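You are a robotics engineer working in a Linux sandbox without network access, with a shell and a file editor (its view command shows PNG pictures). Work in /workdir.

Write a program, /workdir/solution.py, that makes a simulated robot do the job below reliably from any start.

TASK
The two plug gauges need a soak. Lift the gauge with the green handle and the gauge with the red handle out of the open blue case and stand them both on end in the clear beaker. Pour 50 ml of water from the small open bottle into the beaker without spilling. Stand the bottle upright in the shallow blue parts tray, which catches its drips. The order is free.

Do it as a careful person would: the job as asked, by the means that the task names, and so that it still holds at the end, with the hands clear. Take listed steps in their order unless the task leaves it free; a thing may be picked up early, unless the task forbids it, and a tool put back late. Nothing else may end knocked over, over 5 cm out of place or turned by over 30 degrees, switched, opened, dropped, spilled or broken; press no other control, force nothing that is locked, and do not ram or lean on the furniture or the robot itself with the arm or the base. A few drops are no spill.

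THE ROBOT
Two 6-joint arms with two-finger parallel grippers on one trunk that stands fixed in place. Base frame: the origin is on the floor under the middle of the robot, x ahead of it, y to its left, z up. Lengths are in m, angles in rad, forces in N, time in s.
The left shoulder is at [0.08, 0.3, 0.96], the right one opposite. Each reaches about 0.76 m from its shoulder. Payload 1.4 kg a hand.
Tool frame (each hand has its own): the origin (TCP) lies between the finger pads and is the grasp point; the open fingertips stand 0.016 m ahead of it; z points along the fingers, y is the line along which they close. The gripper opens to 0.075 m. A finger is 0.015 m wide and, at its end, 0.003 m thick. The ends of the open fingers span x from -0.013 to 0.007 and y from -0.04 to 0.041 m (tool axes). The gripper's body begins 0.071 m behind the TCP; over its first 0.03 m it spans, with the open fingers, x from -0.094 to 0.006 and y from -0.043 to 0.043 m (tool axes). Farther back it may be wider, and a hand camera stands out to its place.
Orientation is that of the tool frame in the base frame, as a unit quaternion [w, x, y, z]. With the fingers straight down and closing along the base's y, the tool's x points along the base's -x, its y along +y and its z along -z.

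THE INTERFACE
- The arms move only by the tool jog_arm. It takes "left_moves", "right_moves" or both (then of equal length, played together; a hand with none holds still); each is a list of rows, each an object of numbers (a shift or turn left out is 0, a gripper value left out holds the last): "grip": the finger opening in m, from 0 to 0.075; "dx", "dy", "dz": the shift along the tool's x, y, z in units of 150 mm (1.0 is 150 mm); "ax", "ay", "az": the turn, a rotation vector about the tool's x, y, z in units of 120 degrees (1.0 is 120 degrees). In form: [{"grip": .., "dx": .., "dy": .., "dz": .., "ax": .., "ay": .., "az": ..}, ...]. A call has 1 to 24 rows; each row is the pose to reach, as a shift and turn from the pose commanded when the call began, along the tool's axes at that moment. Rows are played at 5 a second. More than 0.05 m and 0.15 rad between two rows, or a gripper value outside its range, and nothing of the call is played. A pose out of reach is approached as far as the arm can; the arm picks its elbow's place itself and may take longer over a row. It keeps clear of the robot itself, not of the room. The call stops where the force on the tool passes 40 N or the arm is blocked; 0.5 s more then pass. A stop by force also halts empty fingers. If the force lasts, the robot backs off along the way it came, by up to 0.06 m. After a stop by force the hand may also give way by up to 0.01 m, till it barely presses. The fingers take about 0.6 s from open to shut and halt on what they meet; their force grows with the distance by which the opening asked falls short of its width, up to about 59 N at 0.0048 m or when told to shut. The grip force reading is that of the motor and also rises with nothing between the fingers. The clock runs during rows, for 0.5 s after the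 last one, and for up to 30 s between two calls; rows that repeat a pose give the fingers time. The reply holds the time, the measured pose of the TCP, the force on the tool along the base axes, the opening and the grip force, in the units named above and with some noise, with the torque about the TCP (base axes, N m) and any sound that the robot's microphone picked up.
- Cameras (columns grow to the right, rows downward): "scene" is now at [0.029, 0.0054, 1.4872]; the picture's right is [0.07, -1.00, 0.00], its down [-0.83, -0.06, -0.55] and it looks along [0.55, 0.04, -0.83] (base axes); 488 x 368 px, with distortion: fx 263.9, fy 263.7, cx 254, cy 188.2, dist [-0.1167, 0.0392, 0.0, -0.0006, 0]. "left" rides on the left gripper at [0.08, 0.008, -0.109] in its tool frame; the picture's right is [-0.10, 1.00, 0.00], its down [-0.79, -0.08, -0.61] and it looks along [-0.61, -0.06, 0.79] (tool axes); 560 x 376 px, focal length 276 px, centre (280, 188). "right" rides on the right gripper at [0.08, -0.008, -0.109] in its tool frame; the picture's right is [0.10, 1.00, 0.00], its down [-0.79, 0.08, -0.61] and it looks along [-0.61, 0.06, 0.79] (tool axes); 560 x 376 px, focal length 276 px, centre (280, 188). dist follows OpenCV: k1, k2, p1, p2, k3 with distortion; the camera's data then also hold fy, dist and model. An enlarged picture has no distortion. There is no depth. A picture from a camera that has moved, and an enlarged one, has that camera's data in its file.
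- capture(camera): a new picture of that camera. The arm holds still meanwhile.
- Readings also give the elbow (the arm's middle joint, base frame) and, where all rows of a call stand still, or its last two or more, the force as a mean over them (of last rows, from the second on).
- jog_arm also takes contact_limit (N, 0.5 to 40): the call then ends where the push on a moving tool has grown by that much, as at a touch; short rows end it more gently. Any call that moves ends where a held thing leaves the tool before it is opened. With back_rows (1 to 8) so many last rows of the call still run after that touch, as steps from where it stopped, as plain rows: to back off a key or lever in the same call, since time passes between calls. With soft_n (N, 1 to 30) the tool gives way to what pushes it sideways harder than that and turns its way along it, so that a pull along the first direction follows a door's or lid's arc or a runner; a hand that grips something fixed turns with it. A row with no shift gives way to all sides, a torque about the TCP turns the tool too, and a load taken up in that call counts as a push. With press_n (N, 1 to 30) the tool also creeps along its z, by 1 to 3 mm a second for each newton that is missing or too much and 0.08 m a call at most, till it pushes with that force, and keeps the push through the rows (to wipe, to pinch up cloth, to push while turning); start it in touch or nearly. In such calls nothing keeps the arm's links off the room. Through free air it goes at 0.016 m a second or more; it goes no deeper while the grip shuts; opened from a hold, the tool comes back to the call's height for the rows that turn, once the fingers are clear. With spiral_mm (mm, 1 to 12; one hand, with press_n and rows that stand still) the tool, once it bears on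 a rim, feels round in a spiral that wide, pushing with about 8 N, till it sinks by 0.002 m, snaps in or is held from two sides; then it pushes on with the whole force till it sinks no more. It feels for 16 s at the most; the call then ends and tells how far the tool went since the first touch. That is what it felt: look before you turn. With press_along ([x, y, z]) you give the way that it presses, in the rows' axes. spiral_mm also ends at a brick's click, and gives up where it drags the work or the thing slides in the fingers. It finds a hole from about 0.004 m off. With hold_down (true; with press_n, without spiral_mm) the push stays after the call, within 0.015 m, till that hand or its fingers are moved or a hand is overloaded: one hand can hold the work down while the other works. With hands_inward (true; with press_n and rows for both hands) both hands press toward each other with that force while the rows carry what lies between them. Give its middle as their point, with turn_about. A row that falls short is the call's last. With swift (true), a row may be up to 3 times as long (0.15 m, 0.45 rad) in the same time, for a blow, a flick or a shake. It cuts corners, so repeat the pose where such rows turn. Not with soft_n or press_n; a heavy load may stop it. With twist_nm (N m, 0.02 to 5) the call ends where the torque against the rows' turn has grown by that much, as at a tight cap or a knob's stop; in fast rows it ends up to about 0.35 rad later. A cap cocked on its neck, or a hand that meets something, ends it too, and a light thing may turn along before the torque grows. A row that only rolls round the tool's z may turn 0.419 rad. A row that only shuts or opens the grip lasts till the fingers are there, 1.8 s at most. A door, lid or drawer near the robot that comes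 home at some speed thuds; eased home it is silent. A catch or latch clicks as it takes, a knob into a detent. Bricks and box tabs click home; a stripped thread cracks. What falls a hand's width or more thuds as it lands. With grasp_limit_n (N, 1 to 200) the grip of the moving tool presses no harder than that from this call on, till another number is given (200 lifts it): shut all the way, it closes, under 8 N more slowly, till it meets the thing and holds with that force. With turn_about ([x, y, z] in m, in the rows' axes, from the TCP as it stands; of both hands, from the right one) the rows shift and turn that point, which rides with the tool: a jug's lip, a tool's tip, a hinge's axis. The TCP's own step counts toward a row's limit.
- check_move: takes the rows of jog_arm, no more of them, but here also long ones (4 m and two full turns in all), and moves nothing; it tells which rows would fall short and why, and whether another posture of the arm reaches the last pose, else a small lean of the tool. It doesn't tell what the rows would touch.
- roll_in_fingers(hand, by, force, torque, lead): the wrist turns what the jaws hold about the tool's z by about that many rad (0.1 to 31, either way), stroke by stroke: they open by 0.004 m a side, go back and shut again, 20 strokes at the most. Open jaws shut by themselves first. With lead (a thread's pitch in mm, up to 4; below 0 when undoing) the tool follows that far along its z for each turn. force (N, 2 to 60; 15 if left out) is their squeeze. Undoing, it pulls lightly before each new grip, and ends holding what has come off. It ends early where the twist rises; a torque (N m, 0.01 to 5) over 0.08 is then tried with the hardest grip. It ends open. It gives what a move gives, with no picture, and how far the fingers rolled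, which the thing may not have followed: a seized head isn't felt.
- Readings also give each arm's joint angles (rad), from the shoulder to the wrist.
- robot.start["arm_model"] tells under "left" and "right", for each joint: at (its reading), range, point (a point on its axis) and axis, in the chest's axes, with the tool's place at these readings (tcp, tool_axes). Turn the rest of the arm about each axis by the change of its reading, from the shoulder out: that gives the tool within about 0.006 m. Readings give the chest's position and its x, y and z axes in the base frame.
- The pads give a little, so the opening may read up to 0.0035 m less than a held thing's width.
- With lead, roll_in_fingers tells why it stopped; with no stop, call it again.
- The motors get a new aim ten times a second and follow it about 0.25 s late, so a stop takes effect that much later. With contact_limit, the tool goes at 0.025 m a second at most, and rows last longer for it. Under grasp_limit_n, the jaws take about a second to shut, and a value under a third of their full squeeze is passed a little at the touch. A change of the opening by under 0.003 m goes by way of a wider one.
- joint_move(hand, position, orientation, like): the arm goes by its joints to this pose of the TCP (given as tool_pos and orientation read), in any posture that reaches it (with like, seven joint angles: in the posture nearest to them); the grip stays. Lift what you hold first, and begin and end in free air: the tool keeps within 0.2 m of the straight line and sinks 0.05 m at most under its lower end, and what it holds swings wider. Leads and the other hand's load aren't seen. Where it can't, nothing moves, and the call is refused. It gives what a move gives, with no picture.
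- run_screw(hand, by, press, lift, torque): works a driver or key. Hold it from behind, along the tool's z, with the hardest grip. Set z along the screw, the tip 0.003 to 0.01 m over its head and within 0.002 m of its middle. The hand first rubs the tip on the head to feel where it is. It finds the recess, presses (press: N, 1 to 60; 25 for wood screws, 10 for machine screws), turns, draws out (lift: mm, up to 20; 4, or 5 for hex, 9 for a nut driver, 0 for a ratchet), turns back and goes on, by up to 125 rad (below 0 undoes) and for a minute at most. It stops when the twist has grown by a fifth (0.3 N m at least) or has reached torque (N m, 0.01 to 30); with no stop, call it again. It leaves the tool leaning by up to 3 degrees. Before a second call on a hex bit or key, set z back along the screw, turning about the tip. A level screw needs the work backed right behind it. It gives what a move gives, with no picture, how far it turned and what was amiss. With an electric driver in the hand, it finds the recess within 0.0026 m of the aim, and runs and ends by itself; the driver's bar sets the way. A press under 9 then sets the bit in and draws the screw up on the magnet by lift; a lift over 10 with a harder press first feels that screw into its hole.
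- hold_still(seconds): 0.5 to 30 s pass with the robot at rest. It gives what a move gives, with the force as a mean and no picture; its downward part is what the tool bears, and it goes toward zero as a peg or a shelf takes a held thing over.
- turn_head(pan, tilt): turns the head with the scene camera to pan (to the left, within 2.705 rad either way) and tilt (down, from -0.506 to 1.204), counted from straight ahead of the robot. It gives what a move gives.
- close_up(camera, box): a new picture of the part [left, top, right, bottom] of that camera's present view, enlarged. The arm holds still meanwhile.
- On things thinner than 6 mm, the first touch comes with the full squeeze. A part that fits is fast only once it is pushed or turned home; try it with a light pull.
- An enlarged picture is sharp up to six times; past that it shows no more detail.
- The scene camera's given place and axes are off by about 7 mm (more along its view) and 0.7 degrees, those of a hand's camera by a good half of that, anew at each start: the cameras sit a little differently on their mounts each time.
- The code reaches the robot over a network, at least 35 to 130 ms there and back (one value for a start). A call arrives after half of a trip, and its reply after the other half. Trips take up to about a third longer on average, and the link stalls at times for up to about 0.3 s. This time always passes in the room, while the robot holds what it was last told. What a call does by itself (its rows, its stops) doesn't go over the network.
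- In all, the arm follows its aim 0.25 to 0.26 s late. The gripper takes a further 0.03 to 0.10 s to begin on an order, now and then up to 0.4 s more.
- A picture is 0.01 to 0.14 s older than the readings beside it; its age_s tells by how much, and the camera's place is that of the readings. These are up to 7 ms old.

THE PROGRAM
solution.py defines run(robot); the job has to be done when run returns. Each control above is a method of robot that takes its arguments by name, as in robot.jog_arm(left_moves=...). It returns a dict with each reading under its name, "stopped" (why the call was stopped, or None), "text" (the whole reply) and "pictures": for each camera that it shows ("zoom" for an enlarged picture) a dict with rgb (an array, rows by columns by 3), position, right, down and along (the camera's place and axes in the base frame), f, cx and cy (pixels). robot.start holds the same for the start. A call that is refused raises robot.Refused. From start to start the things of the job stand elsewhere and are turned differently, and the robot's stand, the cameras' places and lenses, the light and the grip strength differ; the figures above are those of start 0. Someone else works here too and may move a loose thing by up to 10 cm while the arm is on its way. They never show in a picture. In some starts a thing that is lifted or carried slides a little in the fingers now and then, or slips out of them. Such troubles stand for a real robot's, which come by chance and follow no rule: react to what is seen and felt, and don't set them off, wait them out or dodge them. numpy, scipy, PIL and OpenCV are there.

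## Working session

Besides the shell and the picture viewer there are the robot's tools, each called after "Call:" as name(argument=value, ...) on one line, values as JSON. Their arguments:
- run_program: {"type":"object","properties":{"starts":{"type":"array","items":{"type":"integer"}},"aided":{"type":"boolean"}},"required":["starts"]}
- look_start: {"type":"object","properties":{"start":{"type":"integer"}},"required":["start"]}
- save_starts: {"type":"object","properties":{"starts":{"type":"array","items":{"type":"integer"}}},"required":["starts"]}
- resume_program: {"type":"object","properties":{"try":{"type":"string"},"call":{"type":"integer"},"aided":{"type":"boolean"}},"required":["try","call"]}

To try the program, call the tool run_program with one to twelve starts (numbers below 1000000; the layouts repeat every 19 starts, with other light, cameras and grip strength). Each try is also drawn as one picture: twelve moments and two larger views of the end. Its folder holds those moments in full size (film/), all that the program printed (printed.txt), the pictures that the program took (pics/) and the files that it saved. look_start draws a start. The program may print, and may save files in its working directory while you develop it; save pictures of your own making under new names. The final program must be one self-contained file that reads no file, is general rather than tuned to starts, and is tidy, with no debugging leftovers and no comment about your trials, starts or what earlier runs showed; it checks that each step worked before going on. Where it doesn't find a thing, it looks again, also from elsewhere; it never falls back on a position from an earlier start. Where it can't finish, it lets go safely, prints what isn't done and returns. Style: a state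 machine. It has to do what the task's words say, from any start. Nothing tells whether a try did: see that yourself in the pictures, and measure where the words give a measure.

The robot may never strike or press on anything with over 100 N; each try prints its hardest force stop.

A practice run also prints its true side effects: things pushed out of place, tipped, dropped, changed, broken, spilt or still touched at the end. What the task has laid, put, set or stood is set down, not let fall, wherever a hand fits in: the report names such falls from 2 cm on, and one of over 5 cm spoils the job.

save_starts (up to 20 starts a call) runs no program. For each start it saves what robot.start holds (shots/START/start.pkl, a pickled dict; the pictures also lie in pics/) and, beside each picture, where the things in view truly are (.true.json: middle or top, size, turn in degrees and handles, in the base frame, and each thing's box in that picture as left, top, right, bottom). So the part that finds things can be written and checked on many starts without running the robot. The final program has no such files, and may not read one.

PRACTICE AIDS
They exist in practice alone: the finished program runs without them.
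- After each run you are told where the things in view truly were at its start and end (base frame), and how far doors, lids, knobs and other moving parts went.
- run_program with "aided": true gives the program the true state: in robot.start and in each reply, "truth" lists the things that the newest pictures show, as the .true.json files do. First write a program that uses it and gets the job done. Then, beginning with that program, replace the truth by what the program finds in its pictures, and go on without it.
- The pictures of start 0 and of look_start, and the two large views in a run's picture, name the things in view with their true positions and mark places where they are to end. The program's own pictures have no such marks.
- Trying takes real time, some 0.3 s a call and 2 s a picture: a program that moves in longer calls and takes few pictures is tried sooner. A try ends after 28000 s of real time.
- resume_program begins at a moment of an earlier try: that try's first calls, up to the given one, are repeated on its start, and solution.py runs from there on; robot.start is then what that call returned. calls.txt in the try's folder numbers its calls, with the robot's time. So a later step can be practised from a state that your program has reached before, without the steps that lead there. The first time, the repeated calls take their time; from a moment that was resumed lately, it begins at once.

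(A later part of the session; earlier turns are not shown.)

```bash
cd /workdir; ls; ls runs; ls runs/008_start0; cat runs/008_start0/log.txt | head -150; wc -l src/*
```

```text
__pycache__
pics
runs
shots
solution.py
src
start0
tools
view
002_start0
003_start0
004_start0
005_start0
006_start2
007_start1
007_start3
007_start4
008_start0
calls.txt
film
film.png
log.txt
pics
printed.txt
shots.pkl
solution.py
[0 0s] == get_ready look round
[1 2s] fit_fingertips [-8.5  6.4 -3.9] 0.61
[2 6s] fit_fingertips [-3.4 -1.2 -8.8] 0.59
[2 6s] == survey look round
[4 14s] fit_rim [ 0.5282 -0.0056] 0.54
[7 14s] fit_foot_ring [-0.1  0. ] 0.90 ml before 0.0
[7 14s] fit_rim [ 0.5282 -0.0056] 0.55
[7 14s] inspect_beaker ml 0.0 case [ 0.519 -0.155] tray [0.429 0.253] bottle [0.585 0.175] beaker [ 0.528 -0.006]
[7 14s] == sight_beaker sight the beaker
[7 14s] plan_beaker_sight 32/50
[9 23s] fit_rim [ 0.5284 -0.0056] 0.53
[12 27s] fit_near_beaker 0.71 el 36
[12 27s] learn_error right [ 1.1 -3.6 -3.7] [-1.9  1.   0. ] scene off [ 0.2 -0.6  0. ]
[12 33s] == grip_bottle pour
[12 33s] plan_bottle_grip -13/32
[14 37s] fit_rim [ 0.5282 -0.0056] 0.56
[16 37s] fit_near_bottle [14.7 -9.4  3.4] [ 0.0245 -0.0085  0.9997]
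[17 43s] fit_near_bottle [-0.2 -6.3 12.3] [-0.0936  0.0131  0.9955]
[18 46s] fit_near_bottle [ 1.1  0.2 -0.8] [-0.0592 -0.0022  0.9982]
[18 50s] set_gap left 0.0463 short [1.2 1.3 0.7]
[19 50s] fit_held_bottle [2.2 1.1 2.4] 0.6deg 0.68 est-true [ 4.2 -1.   8.4] tilt 2.8 true tilt 1 foot 0.88
[20 52s] fit_held_bottle [ 0.1 -0.7 -1. ] 0.9deg 0.70 est-true [ 3.5 -1.7  9.9] tilt 2.0 true tilt 2 foot 0.912
[21 54s] fit_held_bottle [ 0.4 -1.  -1.2] 0.7deg 0.68 est-true [ 2.4 -2.9  8.5] tilt 0.8 true tilt 2 foot 1.006
[21 54s] == pour pour
[21 54s] plan_pour -110 45 [168.  164.1  96.   82.   48.2  39.1  40.   52.2]
[22 58s] fit_held_bottle [ 3.  -0.4 -2.3] 2.5deg 0.81 est-true [ 0.9 -8.2  7.9] tilt 2.2 true tilt 3 foot 0.993
[24 58s] fit_rim [ 0.5283 -0.0056] 0.53
[24 58s] SETBACK a pose is out of the left arm's reach
[24 58s] == recover pour
[24 62s] == survey look round
[24 62s] SETBACK a pose is out of the left arm's reach
[24 62s] == recover look round
[24 64s] == survey look round
[24 64s] SETBACK a pose is out of the left arm's reach
[24 64s] == recover look round
[24 65s] == survey look round
[24 65s] SETBACK a pose is out of the left arm's reach
[24 65s] == recover look round
[24 66s] == survey look round
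[24 66s] SETBACK a pose is out of the left arm's reach
[24 66s] == recover look round
[24 67s] == survey look round
[24 67s] SETBACK a pose is out of the left arm's reach
[24 67s] == finish look round
  165 src/base0.py
   71 src/dev.py
  387 src/p1_core.py
  168 src/p2_view.py
  234 src/p3_find.py
  232 src/p4_plan.py
  475 src/p5_job.py
 1732 total
```

```bash
cd /workdir; cat src/p1_core.py
```

```text
"""Soak two plug gauges: pour 50 ml into the beaker, stand the bottle in the tray, stand the gauges in the beaker.

The left hand works the bottle and the right hand the gauges. The head camera finds things roughly and reads the
water level; each hand's own camera guides that hand, because the arms are soft and their readings are a little off.
Lengths are in m; angles are in rad, except headings, pitches and slants, which are in degrees.
"""
import itertools
import math
from collections import Counter, namedtuple

import cv2
import numpy as np
from scipy import ndimage
from scipy.optimize import least_squares
from scipy.spatial import KDTree
from scipy.spatial.transform import Rotation

# Sizes of the workplace and its things.
BENCH_Z = 0.88
BEAKER_RADIUS, BEAKER_BORE, BEAKER_HEIGHT, BEAKER_FLOOR = 0.036, 0.033, 0.095, 0.003
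BOTTLE_RADIUS, BOTTLE_HEIGHT, MOUTH_RADIUS = 0.0245, 0.14, 0.011
TRAY_SIZE, TRAY_FLOOR = (0.15, 0.11, 0.018), 0.004
CASE_SIZE, CASE_FLOOR, LID_OPEN = (0.13, 0.164, 0.028), 0.0035, 105
LID_SIZE, LABEL_SPAN = (0.012, 0.164, 0.132), (0.051, 0.090)
FOOT_RING, RIM = (0.0219, 0.0265, 0.001), (0.0337, 0.0353, 0.094)  # inner radius, outer radius, height
CASE_WALLS = [((x, 0, 0.014), (0.005, 0.164, 0.028)) for x in (-0.0625, 0.0625)] + [((-0.072, 0.02, 0.023), (0.02, 0.02, 0.046))]
CASE_WALLS += [((0, y, 0.014), (0.13, 0.005, 0.028)) for y in (-0.0795, 0.0795)]
WATER_INDEX = 1.333
WORK_AREA = (0.28, 0.74), (-0.5, 0.55)
GAUGE_LENGTH, HANDLE_LENGTH, HANDLE_FLATS, STEEL_RADIUS = 0.08, 0.056, 0.013, 0.005

# The gripper in its tool frame: rows of (z, x of the finger's slanted edge, finger thickness).
FINGER = np.array([(0.016, -0.003, 0.003), (0.004, -0.014, 0.005), (-0.0085, -0.0255, 0.007), (-0.029, -0.046, 0.012),
                   (-0.041, -0.060, 0.016), (-0.047, -0.077, 0.018), (-0.053, -0.094, 0.020), (-0.095, -0.094, 0.022)])
FINGER_BACK = 0.0065
FINGERTIP = np.array([0.0, 0.0, 0.016])
WIDE_OPEN = 0.075
UP = np.array([0.0, 0.0, 1.0])


class Setback(Exception):
    """A step did not work out."""


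# ---------------------------------------------------------------------------------------------------------- geometry

Pose = namedtuple("Pose", "p R")
NO_ERROR = Pose(np.zeros(3), np.eye(3))


def unit(v):
    return np.asarray(v, float) / np.linalg.norm(v)


def turn(vector):
    return cv2.Rodrigues(np.asarray(vector, float))[0]


def turn_vector(matrix):
    return Rotation.from_matrix(matrix).as_rotvec()


def turn_about(axis, degrees):
    return turn(unit(axis) * math.radians(degrees))


def turn_between(a, b):
    """The least rotation that takes direction a to direction b."""
    axis = np.cross(unit(a), unit(b))
    return turn(axis / max(np.linalg.norm(axis), 1e-9) * math.atan2(np.linalg.norm(axis), unit(a) @ unit(b)))


def level(degrees):
    """The level unit vector of a heading."""
    return np.array([math.cos(math.radians(degrees)), math.sin(math.radians(degrees)), 0.0])


def heading_of(v):
    return math.degrees(math.atan2(v[1], v[0]))


def flat_distance(a, b):
    return math.hypot(a[0] - b[0], a[1] - b[1])


def pointing(heading, pitch):
    """Tool axes with the fingers along a heading, pitched down, and the hand camera underneath."""
    side = level(heading + 90)
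    z = turn_about(side, pitch) @ level(heading)
    return np.column_stack([np.cross(side, z), side, z])


def shifted(pose, shift):
    return Pose(pose.p + shift, pose.R)


def placed(points, pose):
    return np.asarray(points) @ pose.R.T + pose.p


def relative(points, pose):
    return (np.asarray(points) - pose.p) @ pose.R


def composed(frame, pose):
    return Pose(placed(pose.p, frame), frame.R @ pose.R)


def seen_from(frame, pose):
    return Pose(relative(pose.p, frame), frame.R.T @ pose.R)


def angle_between(a, b):
    return math.degrees(math.acos(np.clip(unit(a) @ unit(b), -1, 1)))


def circle(radius, z=0.0, count=36):
    a = np.linspace(0, 2 * math.pi, count, endpoint=False)
    return np.column_stack([radius * np.cos(a), radius * np.sin(a), np.full(count, z)])


def gripper_points(gap):
    """Points on the fingers, the body, the wrist and the hand camera, in the tool frame."""
    points = []
    for z in np.linspace(FINGER[0, 0], FINGER[-1, 0], 24):
        edge, thick = (np.interp(-z, -FINGER[:, 0], FINGER[:, k]) for k in (1, 2))
        points += itertools.product(np.linspace(FINGER_BACK, edge, 5), (-gap / 2 - thick, 0, gap / 2 + thick), [z])
    points += itertools.product(np.linspace(FINGER_BACK, -0.094, 5), (-0.043, 0.043), (-0.071, -0.101))
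    for z in np.linspace(-0.1, -0.2, 5):
        points += list(circle(0.034, z, 10) + [-0.044, 0, 0])
    points += itertools.product((0.03, 0.055, 0.08, 0.108), (-0.022, 0.022), (-0.105, -0.135))
    return np.array(points)


class Obstacles:
    """Upright cylinders and boxes that a hand has to keep clear of."""

    def __init__(self):
        self.cylinders, self.boxes = [], []

    def add_cylinder(self, foot, radius, height):
        self.cylinders.append((foot, radius, height))

    def add_box(self, pose, size):
        self.boxes.append((pose, np.array(size) / 2))

    def clearance(self, points):
        """The least distance of the points from any obstacle, negative inside one."""
        beyond = [np.column_stack([np.hypot(*(points - foot)[:, :2].T) - radius, points[:, 2] - foot[2] - height])
                  for foot, radius, height in self.cylinders]
        beyond += [np.abs(relative(points, pose)) - half for pose, half in self.boxes]
        return min(((np.linalg.norm(np.maximum(d, 0), axis=1) + np.minimum(d.max(axis=1), 0)).min() for d in beyond),
                   default=1.0)


# -------------------------------------------------------------------------------------------------------------- arms

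JOINTS = [0, 1, 3, 4, 5, 6]


class Kinematics:
    """Forward and inverse kinematics of one arm, from the robot's own arm model."""

    MARGIN = np.array([0.05, 0.05, 0.2, 0.05, 0.1, 0.05])

    def __init__(self, model, chest):
        self.zero = np.array(model["at"])[JOINTS]
        self.axes = np.array([unit(model["axis"][j]) for j in JOINTS])
        self.points = np.array(model["point"])[JOINTS] + chest
        self.low, self.high = np.array(model["range"])[JOINTS].T
        self.tool = Pose(np.array(model["tcp"]) + chest, Rotation.from_matrix(np.array(model["tool_axes"]).T).as_matrix())

    def chain(self, q):
        R, t, axes, points = np.eye(3), np.zeros(3), [], []
        for axis, point, angle in zip(self.axes, self.points, q - self.zero):
            axes.append(R @ axis)
            points.append(R @ point + t)
            step = turn(axis * angle)
            t, R = t + R @ (point - step @ point), R @ step
        return Pose(R @ self.tool.p + t, R @ self.tool.R), np.array(axes), np.array(points)

    def pose(self, q):
        return self.chain(q)[0]

    def solve(self, goal, near=None):
        """Joint angles for a pose, continuing from `near` if given; None if it is out of reach."""
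        seeds = [near] if near is not None else [np.array([0, 0.4, 1.6, 0.5, 1.57, roll]) for roll in (0, 1.5, -1.5)]
        for q in seeds:
            last = math.inf
            for _ in range(40):
                pose, axes, points = self.chain(q)
                error = np.r_[goal.p - pose.p, 0.2 * cv2.Rodrigues(goal.R @ pose.R.T)[0].ravel()]
                size = np.linalg.norm(error)
                if size < 2e-4:
                    return q
                if abs(size - last) < 1e-5:
                    break
                last = size
                jacobian = np.r_[np.cross(axes, pose.p - points).T, 0.2 * axes.T]
                step = jacobian.T @ np.linalg.solve(jacobian @ jacobian.T + 1e-4 * np.eye(6), error)
                q = np.clip(q + step / max(1, np.abs(step).max() / 0.5), self.low + self.MARGIN, self.high - self.MARGIN)
        return None

    def slack(self, *poses):
        """How far the joints stay from their ends over some neighbouring poses; negative if one is out of reach."""
        q, least = None, math.inf
        for pose in poses:
            q = self.solve(pose, q)
            if q is None:
                return -1.0
            least = min(least, (np.minimum(q - self.low, self.high - q) - self.MARGIN).min())
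        return least


class Link:
    """The robot, with its newest readings."""

    def __init__(self, robot):
        self.robot, self.readings = robot, robot.start

    def call(self, name, **arguments):
        try:
            reply = getattr(self.robot, name)(**arguments)
        except self.robot.Refused as refusal:
            raise Setback(f"{name} was refused: {refusal}") from refusal
        if "left_tool_pos" in reply:
            self.readings = reply
        return reply

    def wait(self, seconds):
        self.call("hold_still", seconds=seconds)


class Arm:
    """One arm. It keeps track of the commanded pose and leads each soft joint by its friction and its load."""

    FRICTION = np.array([0.003, 0.010, 0.010, 0.008, 0.006, 0.004])
    MOST_TRIM = 0.045
    RAISE = np.array([0, -1.0, -0.5, 0.3, 0, 0])

    def __init__(self, link, side):
        self.link, self.side = link, side
        self.kinematics = Kinematics(link.robot.start["arm_model"][side], np.array(link.robot.start["chest position"]))
        self.base = self.kinematics.points[0]
        self.camera = Camera(link, side, self)
        self.error = NO_ERROR
        self.resume()

    def resume(self):
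        """Take up from where the arm stands."""
        self.aim, self.goal_q = self.read_pose, self.q
        self.trim, self.way = np.zeros(6), np.zeros(6)

    def reading(self, name):
        return self.link.readings[f"{self.side}_{name}"]

    def corrected(self, pose):
        """Where the tool truly is at a reading, as far as `error` is known."""
        return Pose(pose.p + self.error.p, self.error.R @ pose.R)

    def as_read(self, pose):
        return Pose(pose.p - self.error.p, self.error.R.T @ pose.R)

    @property
    def read_pose(self):
        w, x, y, z = self.reading("orientation")
        return Pose(np.array(self.reading("tool_pos")), Rotation.from_quat([x, y, z, w]).as_matrix())

    @property
    def pose(self):
        return self.corrected(self.read_pose)

    @property
    def goal(self):
        return self.corrected(self.kinematics.pose(self.goal_q))

    @property
    def q(self):
        return np.array(self.reading("joint angles"))[JOINTS]

    @property
    def gap(self):
        return self.reading("finger_gap")

    def bearing(self, point):
        return heading_of(point - self.base)

    def reaches(self, *poses):
        return self.kinematics.slack(*map(self.as_read, poses)) > 0.03

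    def learn_error(self, seen, true):
        """Correct the readings by an upright thing that the hand's camera sees elsewhere than it stands."""
        upright, tool = turn_between(seen.R[:, 2], UP), self.pose.p
        self.error = Pose(self.error.p + true.p + upright @ (tool - seen.p) - tool, upright @ self.error.R)

    def play(self, postures, grip=None):
        """Send joint postures as rows, one row each."""
        kin = self.kinematics
        for first in range(0, len(postures), 24):
            rows = []
            for q in postures[first:first + 24]:
                self.way = np.clip(self.way + (q - self.goal_q) / 0.003, -1, 1)
                self.goal_q = q
                aim = kin.pose(np.clip(q + self.FRICTION * self.way + self.trim, kin.low + 0.02, kin.high - 0.02))
                move = np.r_[relative(aim.p, self.aim) / 0.15, turn_vector(self.aim.R.T @ aim.R) / math.radians(120)]
                rows.append(dict(zip(("dx", "dy", "dz", "ax", "ay", "az"), move.tolist())))
                if grip is not None:
                    rows[-1]["grip"] = grip
            try:
                reply = self.link.call("jog_arm", **{f"{self.side}_moves": rows})
                if reply["stopped"] or "out of reach" in reply["text"]:
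                    raise Setback(f"the {self.side} arm stopped short: {reply['stopped'] or 'out of reach'}")
            except Setback:
                self.resume()
                raise
            self.aim = aim

    def move(self, *poses, step=0.025, swing=0.08, grip=None):
        """Go through the poses in straight lines, by at most `step` and `swing` a row."""
        start, q, postures = self.goal, self.goal_q, []
        for end in poses:
            rotation = turn_vector(start.R.T @ end.R)
            count = math.ceil(max(np.linalg.norm(end.p - start.p) / step, np.linalg.norm(rotation) / swing, 1))
            for part in np.arange(1, count + 1) / count:
                pose = Pose(start.p + (end.p - start.p) * part, start.R @ turn(rotation * part))
                q = self.kinematics.solve(self.as_read(pose), q)
                if q is None:
                    raise Setback(f"a pose is out of the {self.side} arm's reach")
                postures.append(q)
            start = end
        self.play(postures, grip)

    def travel(self, goal, obstacles, load=(), grip=None):
        """Swing by the joints to a pose, in an arc as high as the obstacles call for."""
        kin = self.kinematics
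        end = kin.solve(self.as_read(goal))
        if end is None:
            raise Setback(f"a pose is out of the {self.side} arm's reach")
        body = np.array([*gripper_points(max(self.gap, grip or 0)), *load])
        share = np.linspace(0, 1, 120)
        arcs = []
        for height in (0, 0.1, 0.2, 0.35, 0.5):
            way = self.goal_q + np.outer(share, end - self.goal_q) + np.outer(np.sin(math.pi * share), height * self.RAISE)
            way = np.clip(way, kin.low + kin.MARGIN, kin.high - kin.MARGIN)
            room = [obstacles.clearance(placed(body, kin.pose(q))) for q in way[::7]]
            arcs.append((min(room), way))
            if min(room) > min(0.035, room[0], room[-1]) - 0.003:
                break
        way = max(arcs, key=lambda arc: arc[0])[1]
        poses = [kin.pose(q) for q in way]
        rows = np.cumsum([0] + [max(np.linalg.norm(b.p - a.p) / 0.03, np.linalg.norm(turn_vector(a.R.T @ b.R)) / 0.1)
                                for a, b in zip(poses, poses[1:])])
        self.play([way[min(np.searchsorted(rows, row), len(way) - 1)]
                   for row in np.linspace(0, rows[-1], math.ceil(rows[-1]) + 2)[1:]], grip)

    def rise(self, z):
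        """Go straight up to a height, or as far as the arm reaches."""
        start = self.goal
        for lift in np.arange(z - start.p[2], 0.005, -0.02):
            if self.kinematics.solve(self.as_read(shifted(start, lift * UP)), self.goal_q) is not None:
                return self.move(shifted(start, lift * UP))

    def settle(self, within=0.002):
        """Trim the joints till the tool stands at its goal. Only for use in free air."""
        for _ in range(3):
            goal, pose = self.goal, self.pose
            if np.linalg.norm(goal.p - pose.p) < within and np.linalg.norm(turn_vector(goal.R.T @ pose.R)) < 8 * within:
                return
            short = self.goal_q - self.q
            short[np.abs(short) < 0.002] = 0
            self.trim = np.clip(self.trim + short, -self.MOST_TRIM, self.MOST_TRIM)
            self.way = np.where(short == 0, self.way, np.sign(short))
            self.play([self.goal_q])

    def lower_till_touch(self, depth, step=0.003):
        """Feel down by at most `depth`; the tool has touched where it stops following. Returns whether it has."""
        lag = self.pose.p[2] - self.goal.p[2]
        for _ in range(math.ceil(depth / step)):
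            before = self.pose.p[2]
            self.move(shifted(self.goal, -step * UP), step=step)
            if self.pose.p[2] - self.goal.p[2] - lag > 0.0045 and before - self.pose.p[2] < 0.4 * step:
                return True
        return False

    def set_gap(self, gap, force=None):
        limit = {} if force is None else {"grasp_limit_n": force}
        self.link.call("jog_arm", **{f"{self.side}_moves": [{"grip": gap}] * 3}, **limit)
```

```bash
cd /workdir; cat src/p5_job.py
```

```text
# ----------------------------------------------------------------------------------------------------------- the job

WANTED_ML, ML_TOLERANCE, ML_PER_DEGREE = 50, 4, 7
COLOURS_TO_STAND = ("red", "green")
HEAD_POSES = [(0.15, 0.9), (-0.15, 0.8), (0.45, 1.0)]
BEAKER_HULL = corners((0.1, 0.1, 0.11)) + 0.045 * UP
BOTTLE_HULL = corners((0.11, 0.11, 0.14)) + 0.07 * UP
GAUGE_HULL = corners((0.16, 0.12, 0.02))
MOST_SETBACKS = 5


class Job:
    """The state machine. Each state is a method that returns the next state; a Setback leads to `recover`."""

    def __init__(self, robot):
        self.link = Link(robot)
        self.left, self.right = Arm(self.link, "left"), Arm(self.link, "right")
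        self.head = Camera(self.link, "scene")
        self.layout = Layout()
        self.task, self.setbacks = "look round", Counter()
        self.ml, self.last_tilt, self.dry_ring = 0.0, 70, None
        self.held_bottle = self.held_gauge = None
        self.colour = self.gauge = None
        self.standing = {}
        self.error_at_beaker = None

    def run(self):
        state = self.get_ready
        while state is not None:
            try:
                state = state()
            except Setback as setback:
                print(f"Setback in '{self.task}': {setback}")
                self.setbacks[self.task] += 1
                state = self.recover if self.setbacks["look round"] < MOST_SETBACKS else self.finish

    # States that look round and choose.

    def get_ready(self):
        """Lift the hands, and learn from the fingertips how each hand's camera sits."""
        for arm, y in ((self.left, 0.3), (self.right, -0.3)):
            way = [Pose(np.array([x, y, z]), pointing(0, 75)) for x, z in ((0.27, 1.0), (0.33, 1.06))]
            arm.move(*way[int(arm.pose.p[2] > 1):], grip=0.05)
            for _ in range(2):
                fit = fit_fingertips(arm.camera.look(), arm.pose, arm.gap)
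                if fit.share > 0.4:
                    arm.camera.misfit -= relative(fit.pose.p, arm.pose)
                    break
                arm.move(shifted(arm.goal, [0.04, -0.2 * y, 0.01]))
        return self.survey

    def survey(self):
        """With the hands out of the way, find the things."""
        self.task = "look round"
        self.park(self.left)
        self.park(self.right)
        pan, tilt = HEAD_POSES[self.setbacks[self.task] % len(HEAD_POSES)]
        self.link.call("turn_head", pan=pan, tilt=tilt)
        found = Layout()
        for camera, view in self.views():
            if not self.find_things(camera, view, found):
                break
        else:
            raise Setback("not found: " + ", ".join(self.find_things(None, None, found)))
        self.layout = found
        self.inspect_beaker()
        return self.choose

    def choose(self):
        """Take up the first part of the job that is still to do."""
        todo = [task for task in self.unfinished() if self.setbacks[task] < MOST_SETBACKS]
        if self.held_bottle is not None and "pour" not in todo and "stand the bottle" not in todo:
            return self.finish
        if not todo:
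            return self.finish
        self.task = todo[0]
        if self.error_at_beaker is None and self.ml < 5 and self.setbacks["sight the beaker"] < 3:
            self.task = "sight the beaker"
            return self.sight_beaker
        if self.task in ("pour", "stand the bottle"):
            return self.grip_bottle if self.held_bottle is None else self.pour if self.task == "pour" else self.stand_bottle
        if self.held_gauge is not None:
            return self.stand_gauge if self.colour in self.task else self.lay_gauge
        self.colour = next(colour for colour in COLOURS_TO_STAND if colour in self.task)
        return self.seek_gauge

    def unfinished(self):
        tasks = ["pour"] if self.ml < WANTED_ML - ML_TOLERANCE else []
        bottle, tray = self.layout.bottle, self.layout.tray
        if bottle is None or (np.abs(relative(bottle.p, tray)[:2]) > np.array(TRAY_SIZE[:2]) / 2 - BOTTLE_RADIUS).any():
            tasks.append("stand the bottle")
        return tasks + [f"stand the {colour} gauge" for colour in COLOURS_TO_STAND if colour not in self.standing]

    def recover(self):
        """After a setback, see what the hands still hold and look round afresh."""
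        self.task = "look round"
        self.link.wait(0.5)
        if self.held_bottle is not None and self.left.gap < 0.035:
            self.held_bottle = None
        if self.held_gauge is not None and self.right.gap < 0.008:
            self.held_gauge = None
        return self.survey

    def finish(self):
        """Set down what is still held, clear the hands and tell how things stand."""
        for arm, held in ((self.left, self.held_bottle), (self.right, self.held_gauge)):
            try:
                self.park(arm)
            except Setback as setback:
                print(f"The {arm.side} hand is not parked: {setback}")
        left_over = self.unfinished()
        print(f"{self.ml:.0f} ml are in the beaker.", "Not done: " + ", ".join(left_over) if left_over else "The job is done.")

    # States of the bottle.

    def grip_bottle(self):
        arm = self.left
        arm.error = NO_ERROR
        plan = plan_bottle_grip(arm, self.layout)
        if plan is None:
            raise Setback("no way to the bottle is clear")
        high, near, grip = plan
        arm.travel(high, self.layout.obstacles(), grip=WIDE_OPEN)
        self.glance()
        if fit_near_bottle(arm.camera.look(), self.layout.bottle, 0.05) is None:
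            raise Setback("the bottle is not where it was")
        bottle, way = self.layout.bottle, np.zeros(3)
        for _ in range(3):
            arm.move(shifted(near, way))
            arm.settle()
            bottle = fit_near_bottle(arm.camera.look(), bottle, 0.04)
            if bottle is None:
                raise Setback("the bottle is not where it was")
            last, way = way, placed(0.083 * UP, bottle) - placed(0.083 * UP, self.layout.bottle)
            if np.linalg.norm(way - last) < 0.008:
                break
        arm.move(shifted(grip, way), step=0.012)
        arm.set_gap(0, force=35)
        if not 0.043 < arm.gap < 0.052:
            arm.set_gap(WIDE_OPEN)
            raise Setback("the fingers missed the bottle")
        self.held_bottle = seen_from(arm.pose, bottle)
        self.held_bottle.p[1] = 0
        self.check_bottle()
        arm.move(shifted(arm.goal, 0.045 * UP), step=0.012)
        self.check_bottle()
        self.layout.bottle = None
        self.carry_bottle()
        return self.choose

    def pour(self):
        """Tip the bottle over the beaker little by little, reading the level after each step."""
        arm, beaker = self.left, self.layout.beaker
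        path = plan_pour(arm, self.layout, self.held_bottle, self.head.wide.pose.p)
        if path is None:
            raise Setback("no way to pour is clear")
        arm.move(path.at(0))
        arm.settle(0.004)
        self.check_bottle()
        self.glance()
        tilt = 0
        try:
            tilt = 55
            arm.move(*path.between(0, tilt), swing=0.07)
            arm.settle()
            if self.ml < 5:
                self.sight_beaker_with(arm)
            self.check_bottle()
            path = PourPath(self.held_bottle, beaker, path.toward, path.heading - path.toward)
            arm.move(*path.between(tilt, self.last_tilt), swing=0.04)
            tilt = self.last_tilt
            arm.settle()
            start_ml, start_ring = self.ml, self.ring_place(self.head.close_up(placed(BEAKER_HULL, beaker)))
            while self.ml < WANTED_ML - 1.5:
                if tilt > 100:
                    raise Setback("no more water comes")
                tilt += 2 if self.ml < 3 else float(np.clip(0.7 * (WANTED_ML - self.ml) / ML_PER_DEGREE, 0.3, 1.5))
                arm.move(path.at(tilt))
                for _ in range(6):
                    self.link.wait(1.0)
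                    view = self.head.close_up(placed(BEAKER_HULL, beaker))
                    last, self.ml = self.ml, start_ml + self.ml_between(view, start_ring, self.ring_place(view))
                    if self.ml - last < (0.7 if self.ml > 25 else 3) or self.ml > WANTED_ML - 1.5:
                        break
                if self.check_bottle():
                    raise Setback("the bottle slid in the fingers")
        finally:
            self.last_tilt = max(tilt - 8, 70)
            arm.move(*path.between(tilt, 0), swing=0.07)
        return self.survey

    def stand_bottle(self):
        self.set_bottle_down(self.layout.tray.p + TRAY_FLOOR * UP)
        return self.survey

    # States of the gauges.

    def sight_beaker(self):
        """While the beaker is dry and its foot shows clearly, learn how far the right arm's readings are off there."""
        arm = self.right
        pose = plan_beaker_sight(arm, self.layout)
        if pose is None:
            raise Setback("the beaker is out of reach")
        arm.travel(shifted(pose, 0.04 * UP - 0.02 * pose.R[:, 2]), self.layout.obstacles(), grip=RELEASE_GAP)
        self.glance()
        arm.move(pose)
        arm.settle()
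        self.sight_beaker_with(arm)
        self.error_at_beaker, arm.error = arm.error, NO_ERROR
        self.park(arm)
        return self.choose

    def seek_gauge(self):
        for camera, view in self.views():
            for guess in spot_gauges(view, self.colour):
                if flat_distance(guess.p, self.layout.beaker.p) > 0.045:
                    close = camera.close_up(placed(GAUGE_HULL, guess))
                    z = self.layout.support_z(guess.p) + HANDLE_FLATS / 2
                    found = best_of((fit_lying_gauge(close, self.colour, standing(g.p, heading_of(g.R[:, 0]), z))
                                     for g in spot_gauges(close, self.colour)), 0.55)
                    if found is not None:
                        self.gauge = steel_first(close, found)
                        return self.grip_gauge
        raise Setback(f"the {self.colour} gauge is not to be seen")

    def grip_gauge(self):
        """Grip the lying gauge by the end of its handle, or else by its middle to lay it down where that can be done."""
        arm = self.right
        arm.error = NO_ERROR
        at_end = best_reachable(arm, grip_options(self.layout, self.gauge, END_STYLES))
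        style = at_end or best_reachable(arm, grip_options(self.layout, self.gauge, MIDDLE_STYLES))
        if style is None:
            raise Setback("no way to the gauge is clear")
        gauge = self.gauge
        hover = shifted(gauge_grip(self.layout, gauge, style), HOVER * UP)
        if flat_distance(arm.pose.p, hover.p) > 0.1:
            arm.travel(self.above(arm, hover), self.layout.obstacles(), grip=SEARCH_GAP)
            self.glance()
            arm.move(hover)
        else:
            arm.travel(hover, self.layout.obstacles(), grip=SEARCH_GAP)
        for _ in range(3):
            arm.settle()
            seen = fit_near_gauge(arm.camera.look(), self.colour, gauge, 0.04)
            if seen is None or angle_between(seen.R[:, 0], self.gauge.R[:, 0]) > 25:
                raise Setback("the gauge is not where it was")
            gauge = standing(seen.p, heading_of(seen.R[:, 0]), seen.p[2])
            grip = gauge_grip(self.layout, gauge, style)
            arm.move(shifted(grip, HOVER * UP))
            last, hover = hover, arm.goal
            if np.linalg.norm(hover.p - last.p) < 0.007:
                break
        arm.move(shifted(grip, 0.012 * UP), step=0.012, grip=PICK_GAP)
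        if not arm.lower_till_touch(0.04):
            raise Setback("the fingertips met nothing")
        arm.set_gap(0, force=45)
        if not 0.0105 < arm.gap < 0.0165:
            arm.set_gap(PICK_GAP)
            raise Setback("the fingers missed the gauge's handle")
        lying = standing(gauge.p, heading_of(gauge.R[:, 0]), self.layout.support_z(gauge.p) + 0.007)
        self.held_gauge = seen_from(grip, Pose(lying.p, lying.R @ turn_about([1, 0, 0], 90 + style[2])))
        self.held_gauge.p[1] = 0
        arm.move(shifted(grip, HOVER * UP), step=0.012)
        self.check_gauge()
        return self.stand_gauge if at_end else self.lay_gauge

    def lay_gauge(self):
        """Lay the held gauge on free bench, turned so that the end of its handle can be gripped."""
        arm, held = self.right, self.held_gauge
        arm.error = NO_ERROR
        slant, side = math.degrees(math.asin(held.R[2, 0])), held.R[0, 0]
        for place in plan_turning_places(arm, self.layout, self.bare_view):
            options = []
            for lean in (0, -8, 8):
                R = over_gauge(heading_of(place.R[:, 0]), slant, lean, side)
                down = Pose(place.p - R @ held.p, R)
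                options.append((-abs(lean), (shifted(down, HOVER * UP), down), down))
            down = best_reachable(arm, options)
            if down is not None:
                break
        else:
            raise Setback("no free place to lay the gauge down")
        arm.rise(BENCH_Z + 0.08)
        arm.travel(self.above(arm, shifted(down, HOVER * UP)), self.layout.obstacles(), placed(GAUGE, held))
        self.check_gauge()
        self.glance()
        arm.move(shifted(down, 0.015 * UP))
        if not arm.lower_till_touch(0.04):
            raise Setback("the gauge met nothing")
        arm.move(shifted(arm.goal, 0.003 * UP))
        lying = composed(arm.pose, self.held_gauge)
        arm.set_gap(PICK_GAP)
        self.held_gauge, self.gauge = None, standing(lying.p, heading_of(lying.R[:, 0]), place.p[2])
        arm.move(shifted(down, HOVER * UP), step=0.012)
        return self.grip_gauge if self.colour in self.task else self.survey

    def stand_gauge(self):
        arm = self.right
        arm.error = self.error_at_beaker or NO_ERROR
        for _ in range(3):
            plan = plan_gauge_stand(arm, self.layout, self.held_gauge, self.standing.values())
            if plan is None:
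                print("The gauge sits badly in the fingers; it is laid down to be gripped anew.")
                self.setbacks[self.task] += 1
                return self.lay_gauge if self.setbacks[self.task] < MOST_SETBACKS else self.survey
            high, down, room = plan
            if flat_distance(arm.pose.p, high.p) > 0.06:
                arm.rise(BENCH_Z + 0.08)
                arm.travel(shifted(high, 0.01 * UP - 0.02 * high.R[:, 2] * [1, 1, 0]), self.layout.obstacles(), placed(GAUGE, self.held_gauge))
                self.glance(need_beaker=True)
            arm.move(high)
            arm.settle()
            if not self.check_gauge():
                break
        arm.move(shifted(down, 0.045 * UP), step=0.012)
        arm.settle(0.0015)
        arm.move(down, step=0.006)
        if arm.pose.p[2] - down.p[2] > 0.012:
            raise Setback("the gauge did not go down into the beaker")
        arm.set_gap(RELEASE_GAP)
        self.held_gauge = None
        self.link.wait(0.5)
        arm.move(shifted(down, 0.05 * UP), step=0.008)
        return self.survey

    # What the states share.

    def park(self, arm):
        if arm is self.left and self.held_bottle is not None:
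            self.carry_bottle()
            arm.move(bottle_at(self.held_bottle, np.array([0.44, 0.36, CARRY_Z]), 0))
            return
        side = 1 if arm is self.left else -1
        goal = Pose(np.array([0.2, 0.48 * side, 1.03]), pointing(52 * side, 65))
        load = ()
        if arm is self.right and self.held_gauge is not None:
            goal, load = Pose(np.array([0.44, -0.38, 1.03]), pointing(-12, 50)), placed(GAUGE, self.held_gauge)
        if np.linalg.norm(arm.goal.p - goal.p) > 0.03:
            arm.rise(BENCH_Z + (0.18 if arm is self.left else 0.13))
            arm.error = NO_ERROR
            arm.travel(goal, self.layout.obstacles(), load)

    def above(self, arm, pose):
        """A reachable pose higher up from which the arm can go straight to a pose."""
        options = []
        for lift, tip in itertools.product((0.1, 0.07, 0.04), (0, 10, 20, 30)):
            high = Pose(pose.p + lift * UP, turn_about(level(arm.bearing(pose.p) - 90), tip) @ pose.R)
            if self.layout.obstacles().clearance(placed(gripper_points(SEARCH_GAP), high)) > 0.015:
                options.append((lift - 0.002 * tip, (high, pose), high))
        return best_reachable(arm, options) or pose

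    def views(self):
        """Ever more pictures of the bench: the head's wide view, its parts enlarged, then views from the free hands."""
        yield self.head, self.head.look()
        for y in (0.3, 0.0, -0.28):
            yield self.head, self.head.close_up(corners((0.36, 0.4, 0.1), standing((0.5, y))))
        for arm, held, y in ((self.left, self.held_bottle, 0.2), (self.right, self.held_gauge, -0.2)):
            if held is None:
                arm.travel(Pose(np.array([0.36, y, 1.13]), pointing(arm.bearing(np.array([0.36, y, 0])), 70)), self.layout.obstacles())
                yield arm.camera, arm.camera.look()
                self.park(arm)

    def find_things(self, camera, view, found):
        """Add what a view shows to a layout. Returns the names of the things that it still lacks."""
        if view is not None:
            found.case = found.case or find_case(view)
            found.tray = found.tray or found.case and find_tray(view, found.case)
            for guess in [] if found.beaker else spot_beakers(view):
                found.beaker = found.beaker or best_of([fit_rim(camera.close_up(placed(BEAKER_HULL, guess)), guess)], 0.4)
            for guess in [] if found.bottle or self.held_bottle else spot_bottles(view):
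                found.bottle = found.bottle or best_of([fit_standing_bottle(camera.close_up(placed(BOTTLE_HULL, guess)), guess)], 0.45)
        return [name for name, pose in vars(found).items() if pose is None and not (name == "bottle" and self.held_bottle)]

    def glance(self, need_beaker=False):
        """Before a hand goes down among the things, make sure that none of those in sight has been moved."""
        found = Layout()
        self.find_things(self.head, self.head.look(), found)
        for name, pose in vars(found).items():
            known = getattr(self.layout, name)
            if pose is not None and known is not None and flat_distance(pose.p, known.p) > (0.003 if name == "beaker" else 0.015):
                raise Setback(f"the {name} has been moved")
        if need_beaker and found.beaker is None:
            self.ring_place(self.head.close_up(placed(BEAKER_HULL, self.layout.beaker)))

    def inspect_beaker(self):
        """Read the water level and see which gauges stand in the beaker."""
        self.bare_view = self.head.look()
        beaker = self.layout.beaker
        view = self.head.close_up(placed(BEAKER_HULL, beaker))
        poses = {colour: find_standing_gauge(view, colour, beaker) for colour in COLOURS_TO_STAND}
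        self.standing = {colour: pose for colour, pose in poses.items() if pose is not None}
        if not self.standing:
            ring = self.ring_place(view) - fit_rim(view, beaker).pose.p
            if self.ml < 2:
                self.dry_ring = ring
            self.ml = self.ml_between(view, self.dry_ring, ring)

    def ring_place(self, view):
        """Where the beaker's foot ring seems to lie; water shifts it."""
        beaker = self.layout.beaker
        fit = fit_foot_ring(view, shifted(beaker, self.ml * refraction(view, beaker)))
        if fit.share < 0.2 or flat_distance(fit.pose.p, beaker.p) > 0.01:
            raise Setback("the beaker's foot does not show where it was")
        return fit.pose.p

    def ml_between(self, view, ring_before, ring):
        step = refraction(view, self.layout.beaker)
        return float((ring - ring_before) @ step / (step @ step))

    def sight_beaker_with(self, arm):
        guess = spot_near_beaker(arm.camera.look(), self.layout.beaker)
        fit = fit_near_beaker(arm.camera.close_up(placed(circle(0.045), guess)), guess)
        before = arm.error
        arm.learn_error(fit.pose, self.layout.beaker)
        if fit.share < 0.4 or np.linalg.norm(arm.error.p) > 0.04:
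            arm.error = before
            raise Setback("the hand's camera does not see the beaker where it was")

    def check_bottle(self):
        """See how the bottle sits in the fingers. Returns whether it has slid."""
        arm, before = self.left, self.held_bottle
        fit = fit_held_bottle(arm.camera.look(), composed(arm.pose, before))
        if arm.gap < 0.035:
            raise Setback("the bottle slipped out of the fingers")
        if fit.share < 0.4:
            return False
        now = seen_from(arm.pose, fit.pose)
        slid = np.linalg.norm(placed(0.07 * UP, now) - placed(0.07 * UP, before)) > 0.003 or angle_between(now.R[:, 2], before.R[:, 2]) > 4
        if slid:
            self.held_bottle = now
        return slid

    def carry_bottle(self):
        """Bring the held bottle upright and up to where it clears everything."""
        arm = self.left
        bottle = composed(arm.goal, self.held_bottle)
        upright = turn_between(bottle.R[:, 2], UP)
        arm.move(Pose(standing(bottle.p, z=max(bottle.p[2], CARRY_Z)).p - upright @ arm.goal.R @ self.held_bottle.p, upright @ arm.goal.R))
        arm.settle(0.004)
        self.check_bottle()

    def set_bottle_down(self, place):
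        arm = self.left
        heading = plan_bottle_stand(arm, self.layout, self.held_bottle, place, self.head.wide.pose.p)
        if heading is None:
            raise Setback("no way to set the bottle down is clear")
        arm.move(bottle_at(self.held_bottle, standing(place, z=CARRY_Z).p, heading))
        self.glance()
        self.check_bottle()
        arm.move(bottle_at(self.held_bottle, place + 0.035 * UP, heading), step=0.015)
        arm.settle(0.003)
        self.check_bottle()
        arm.move(bottle_at(self.held_bottle, place + 0.012 * UP, heading), step=0.01)
        if not arm.lower_till_touch(0.05):
            raise Setback("the bottle met nothing")
        arm.set_gap(WIDE_OPEN)
        self.held_bottle, self.layout.bottle = None, standing(place)
        arm.move(shifted(arm.goal, 0.02 * UP - 0.055 * level(heading)), step=0.012)

    def check_gauge(self):
        """See how the gauge sits in the fingers. Returns whether it has slid."""
        arm, before = self.right, self.held_gauge
        fit = fit_held_gauge(arm.camera.look(), self.colour, composed(arm.pose, before))
        if arm.gap < 0.008:
            raise Setback("the gauge slipped out of the fingers")
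        if fit.share < 0.35:
            return False
        self.held_gauge = seen_from(arm.pose, fit.pose)
        return np.linalg.norm(placed(GAUGE_FOOT, self.held_gauge) - placed(GAUGE_FOOT, before)) > 0.004


def run(robot):
    Job(robot).run()
```

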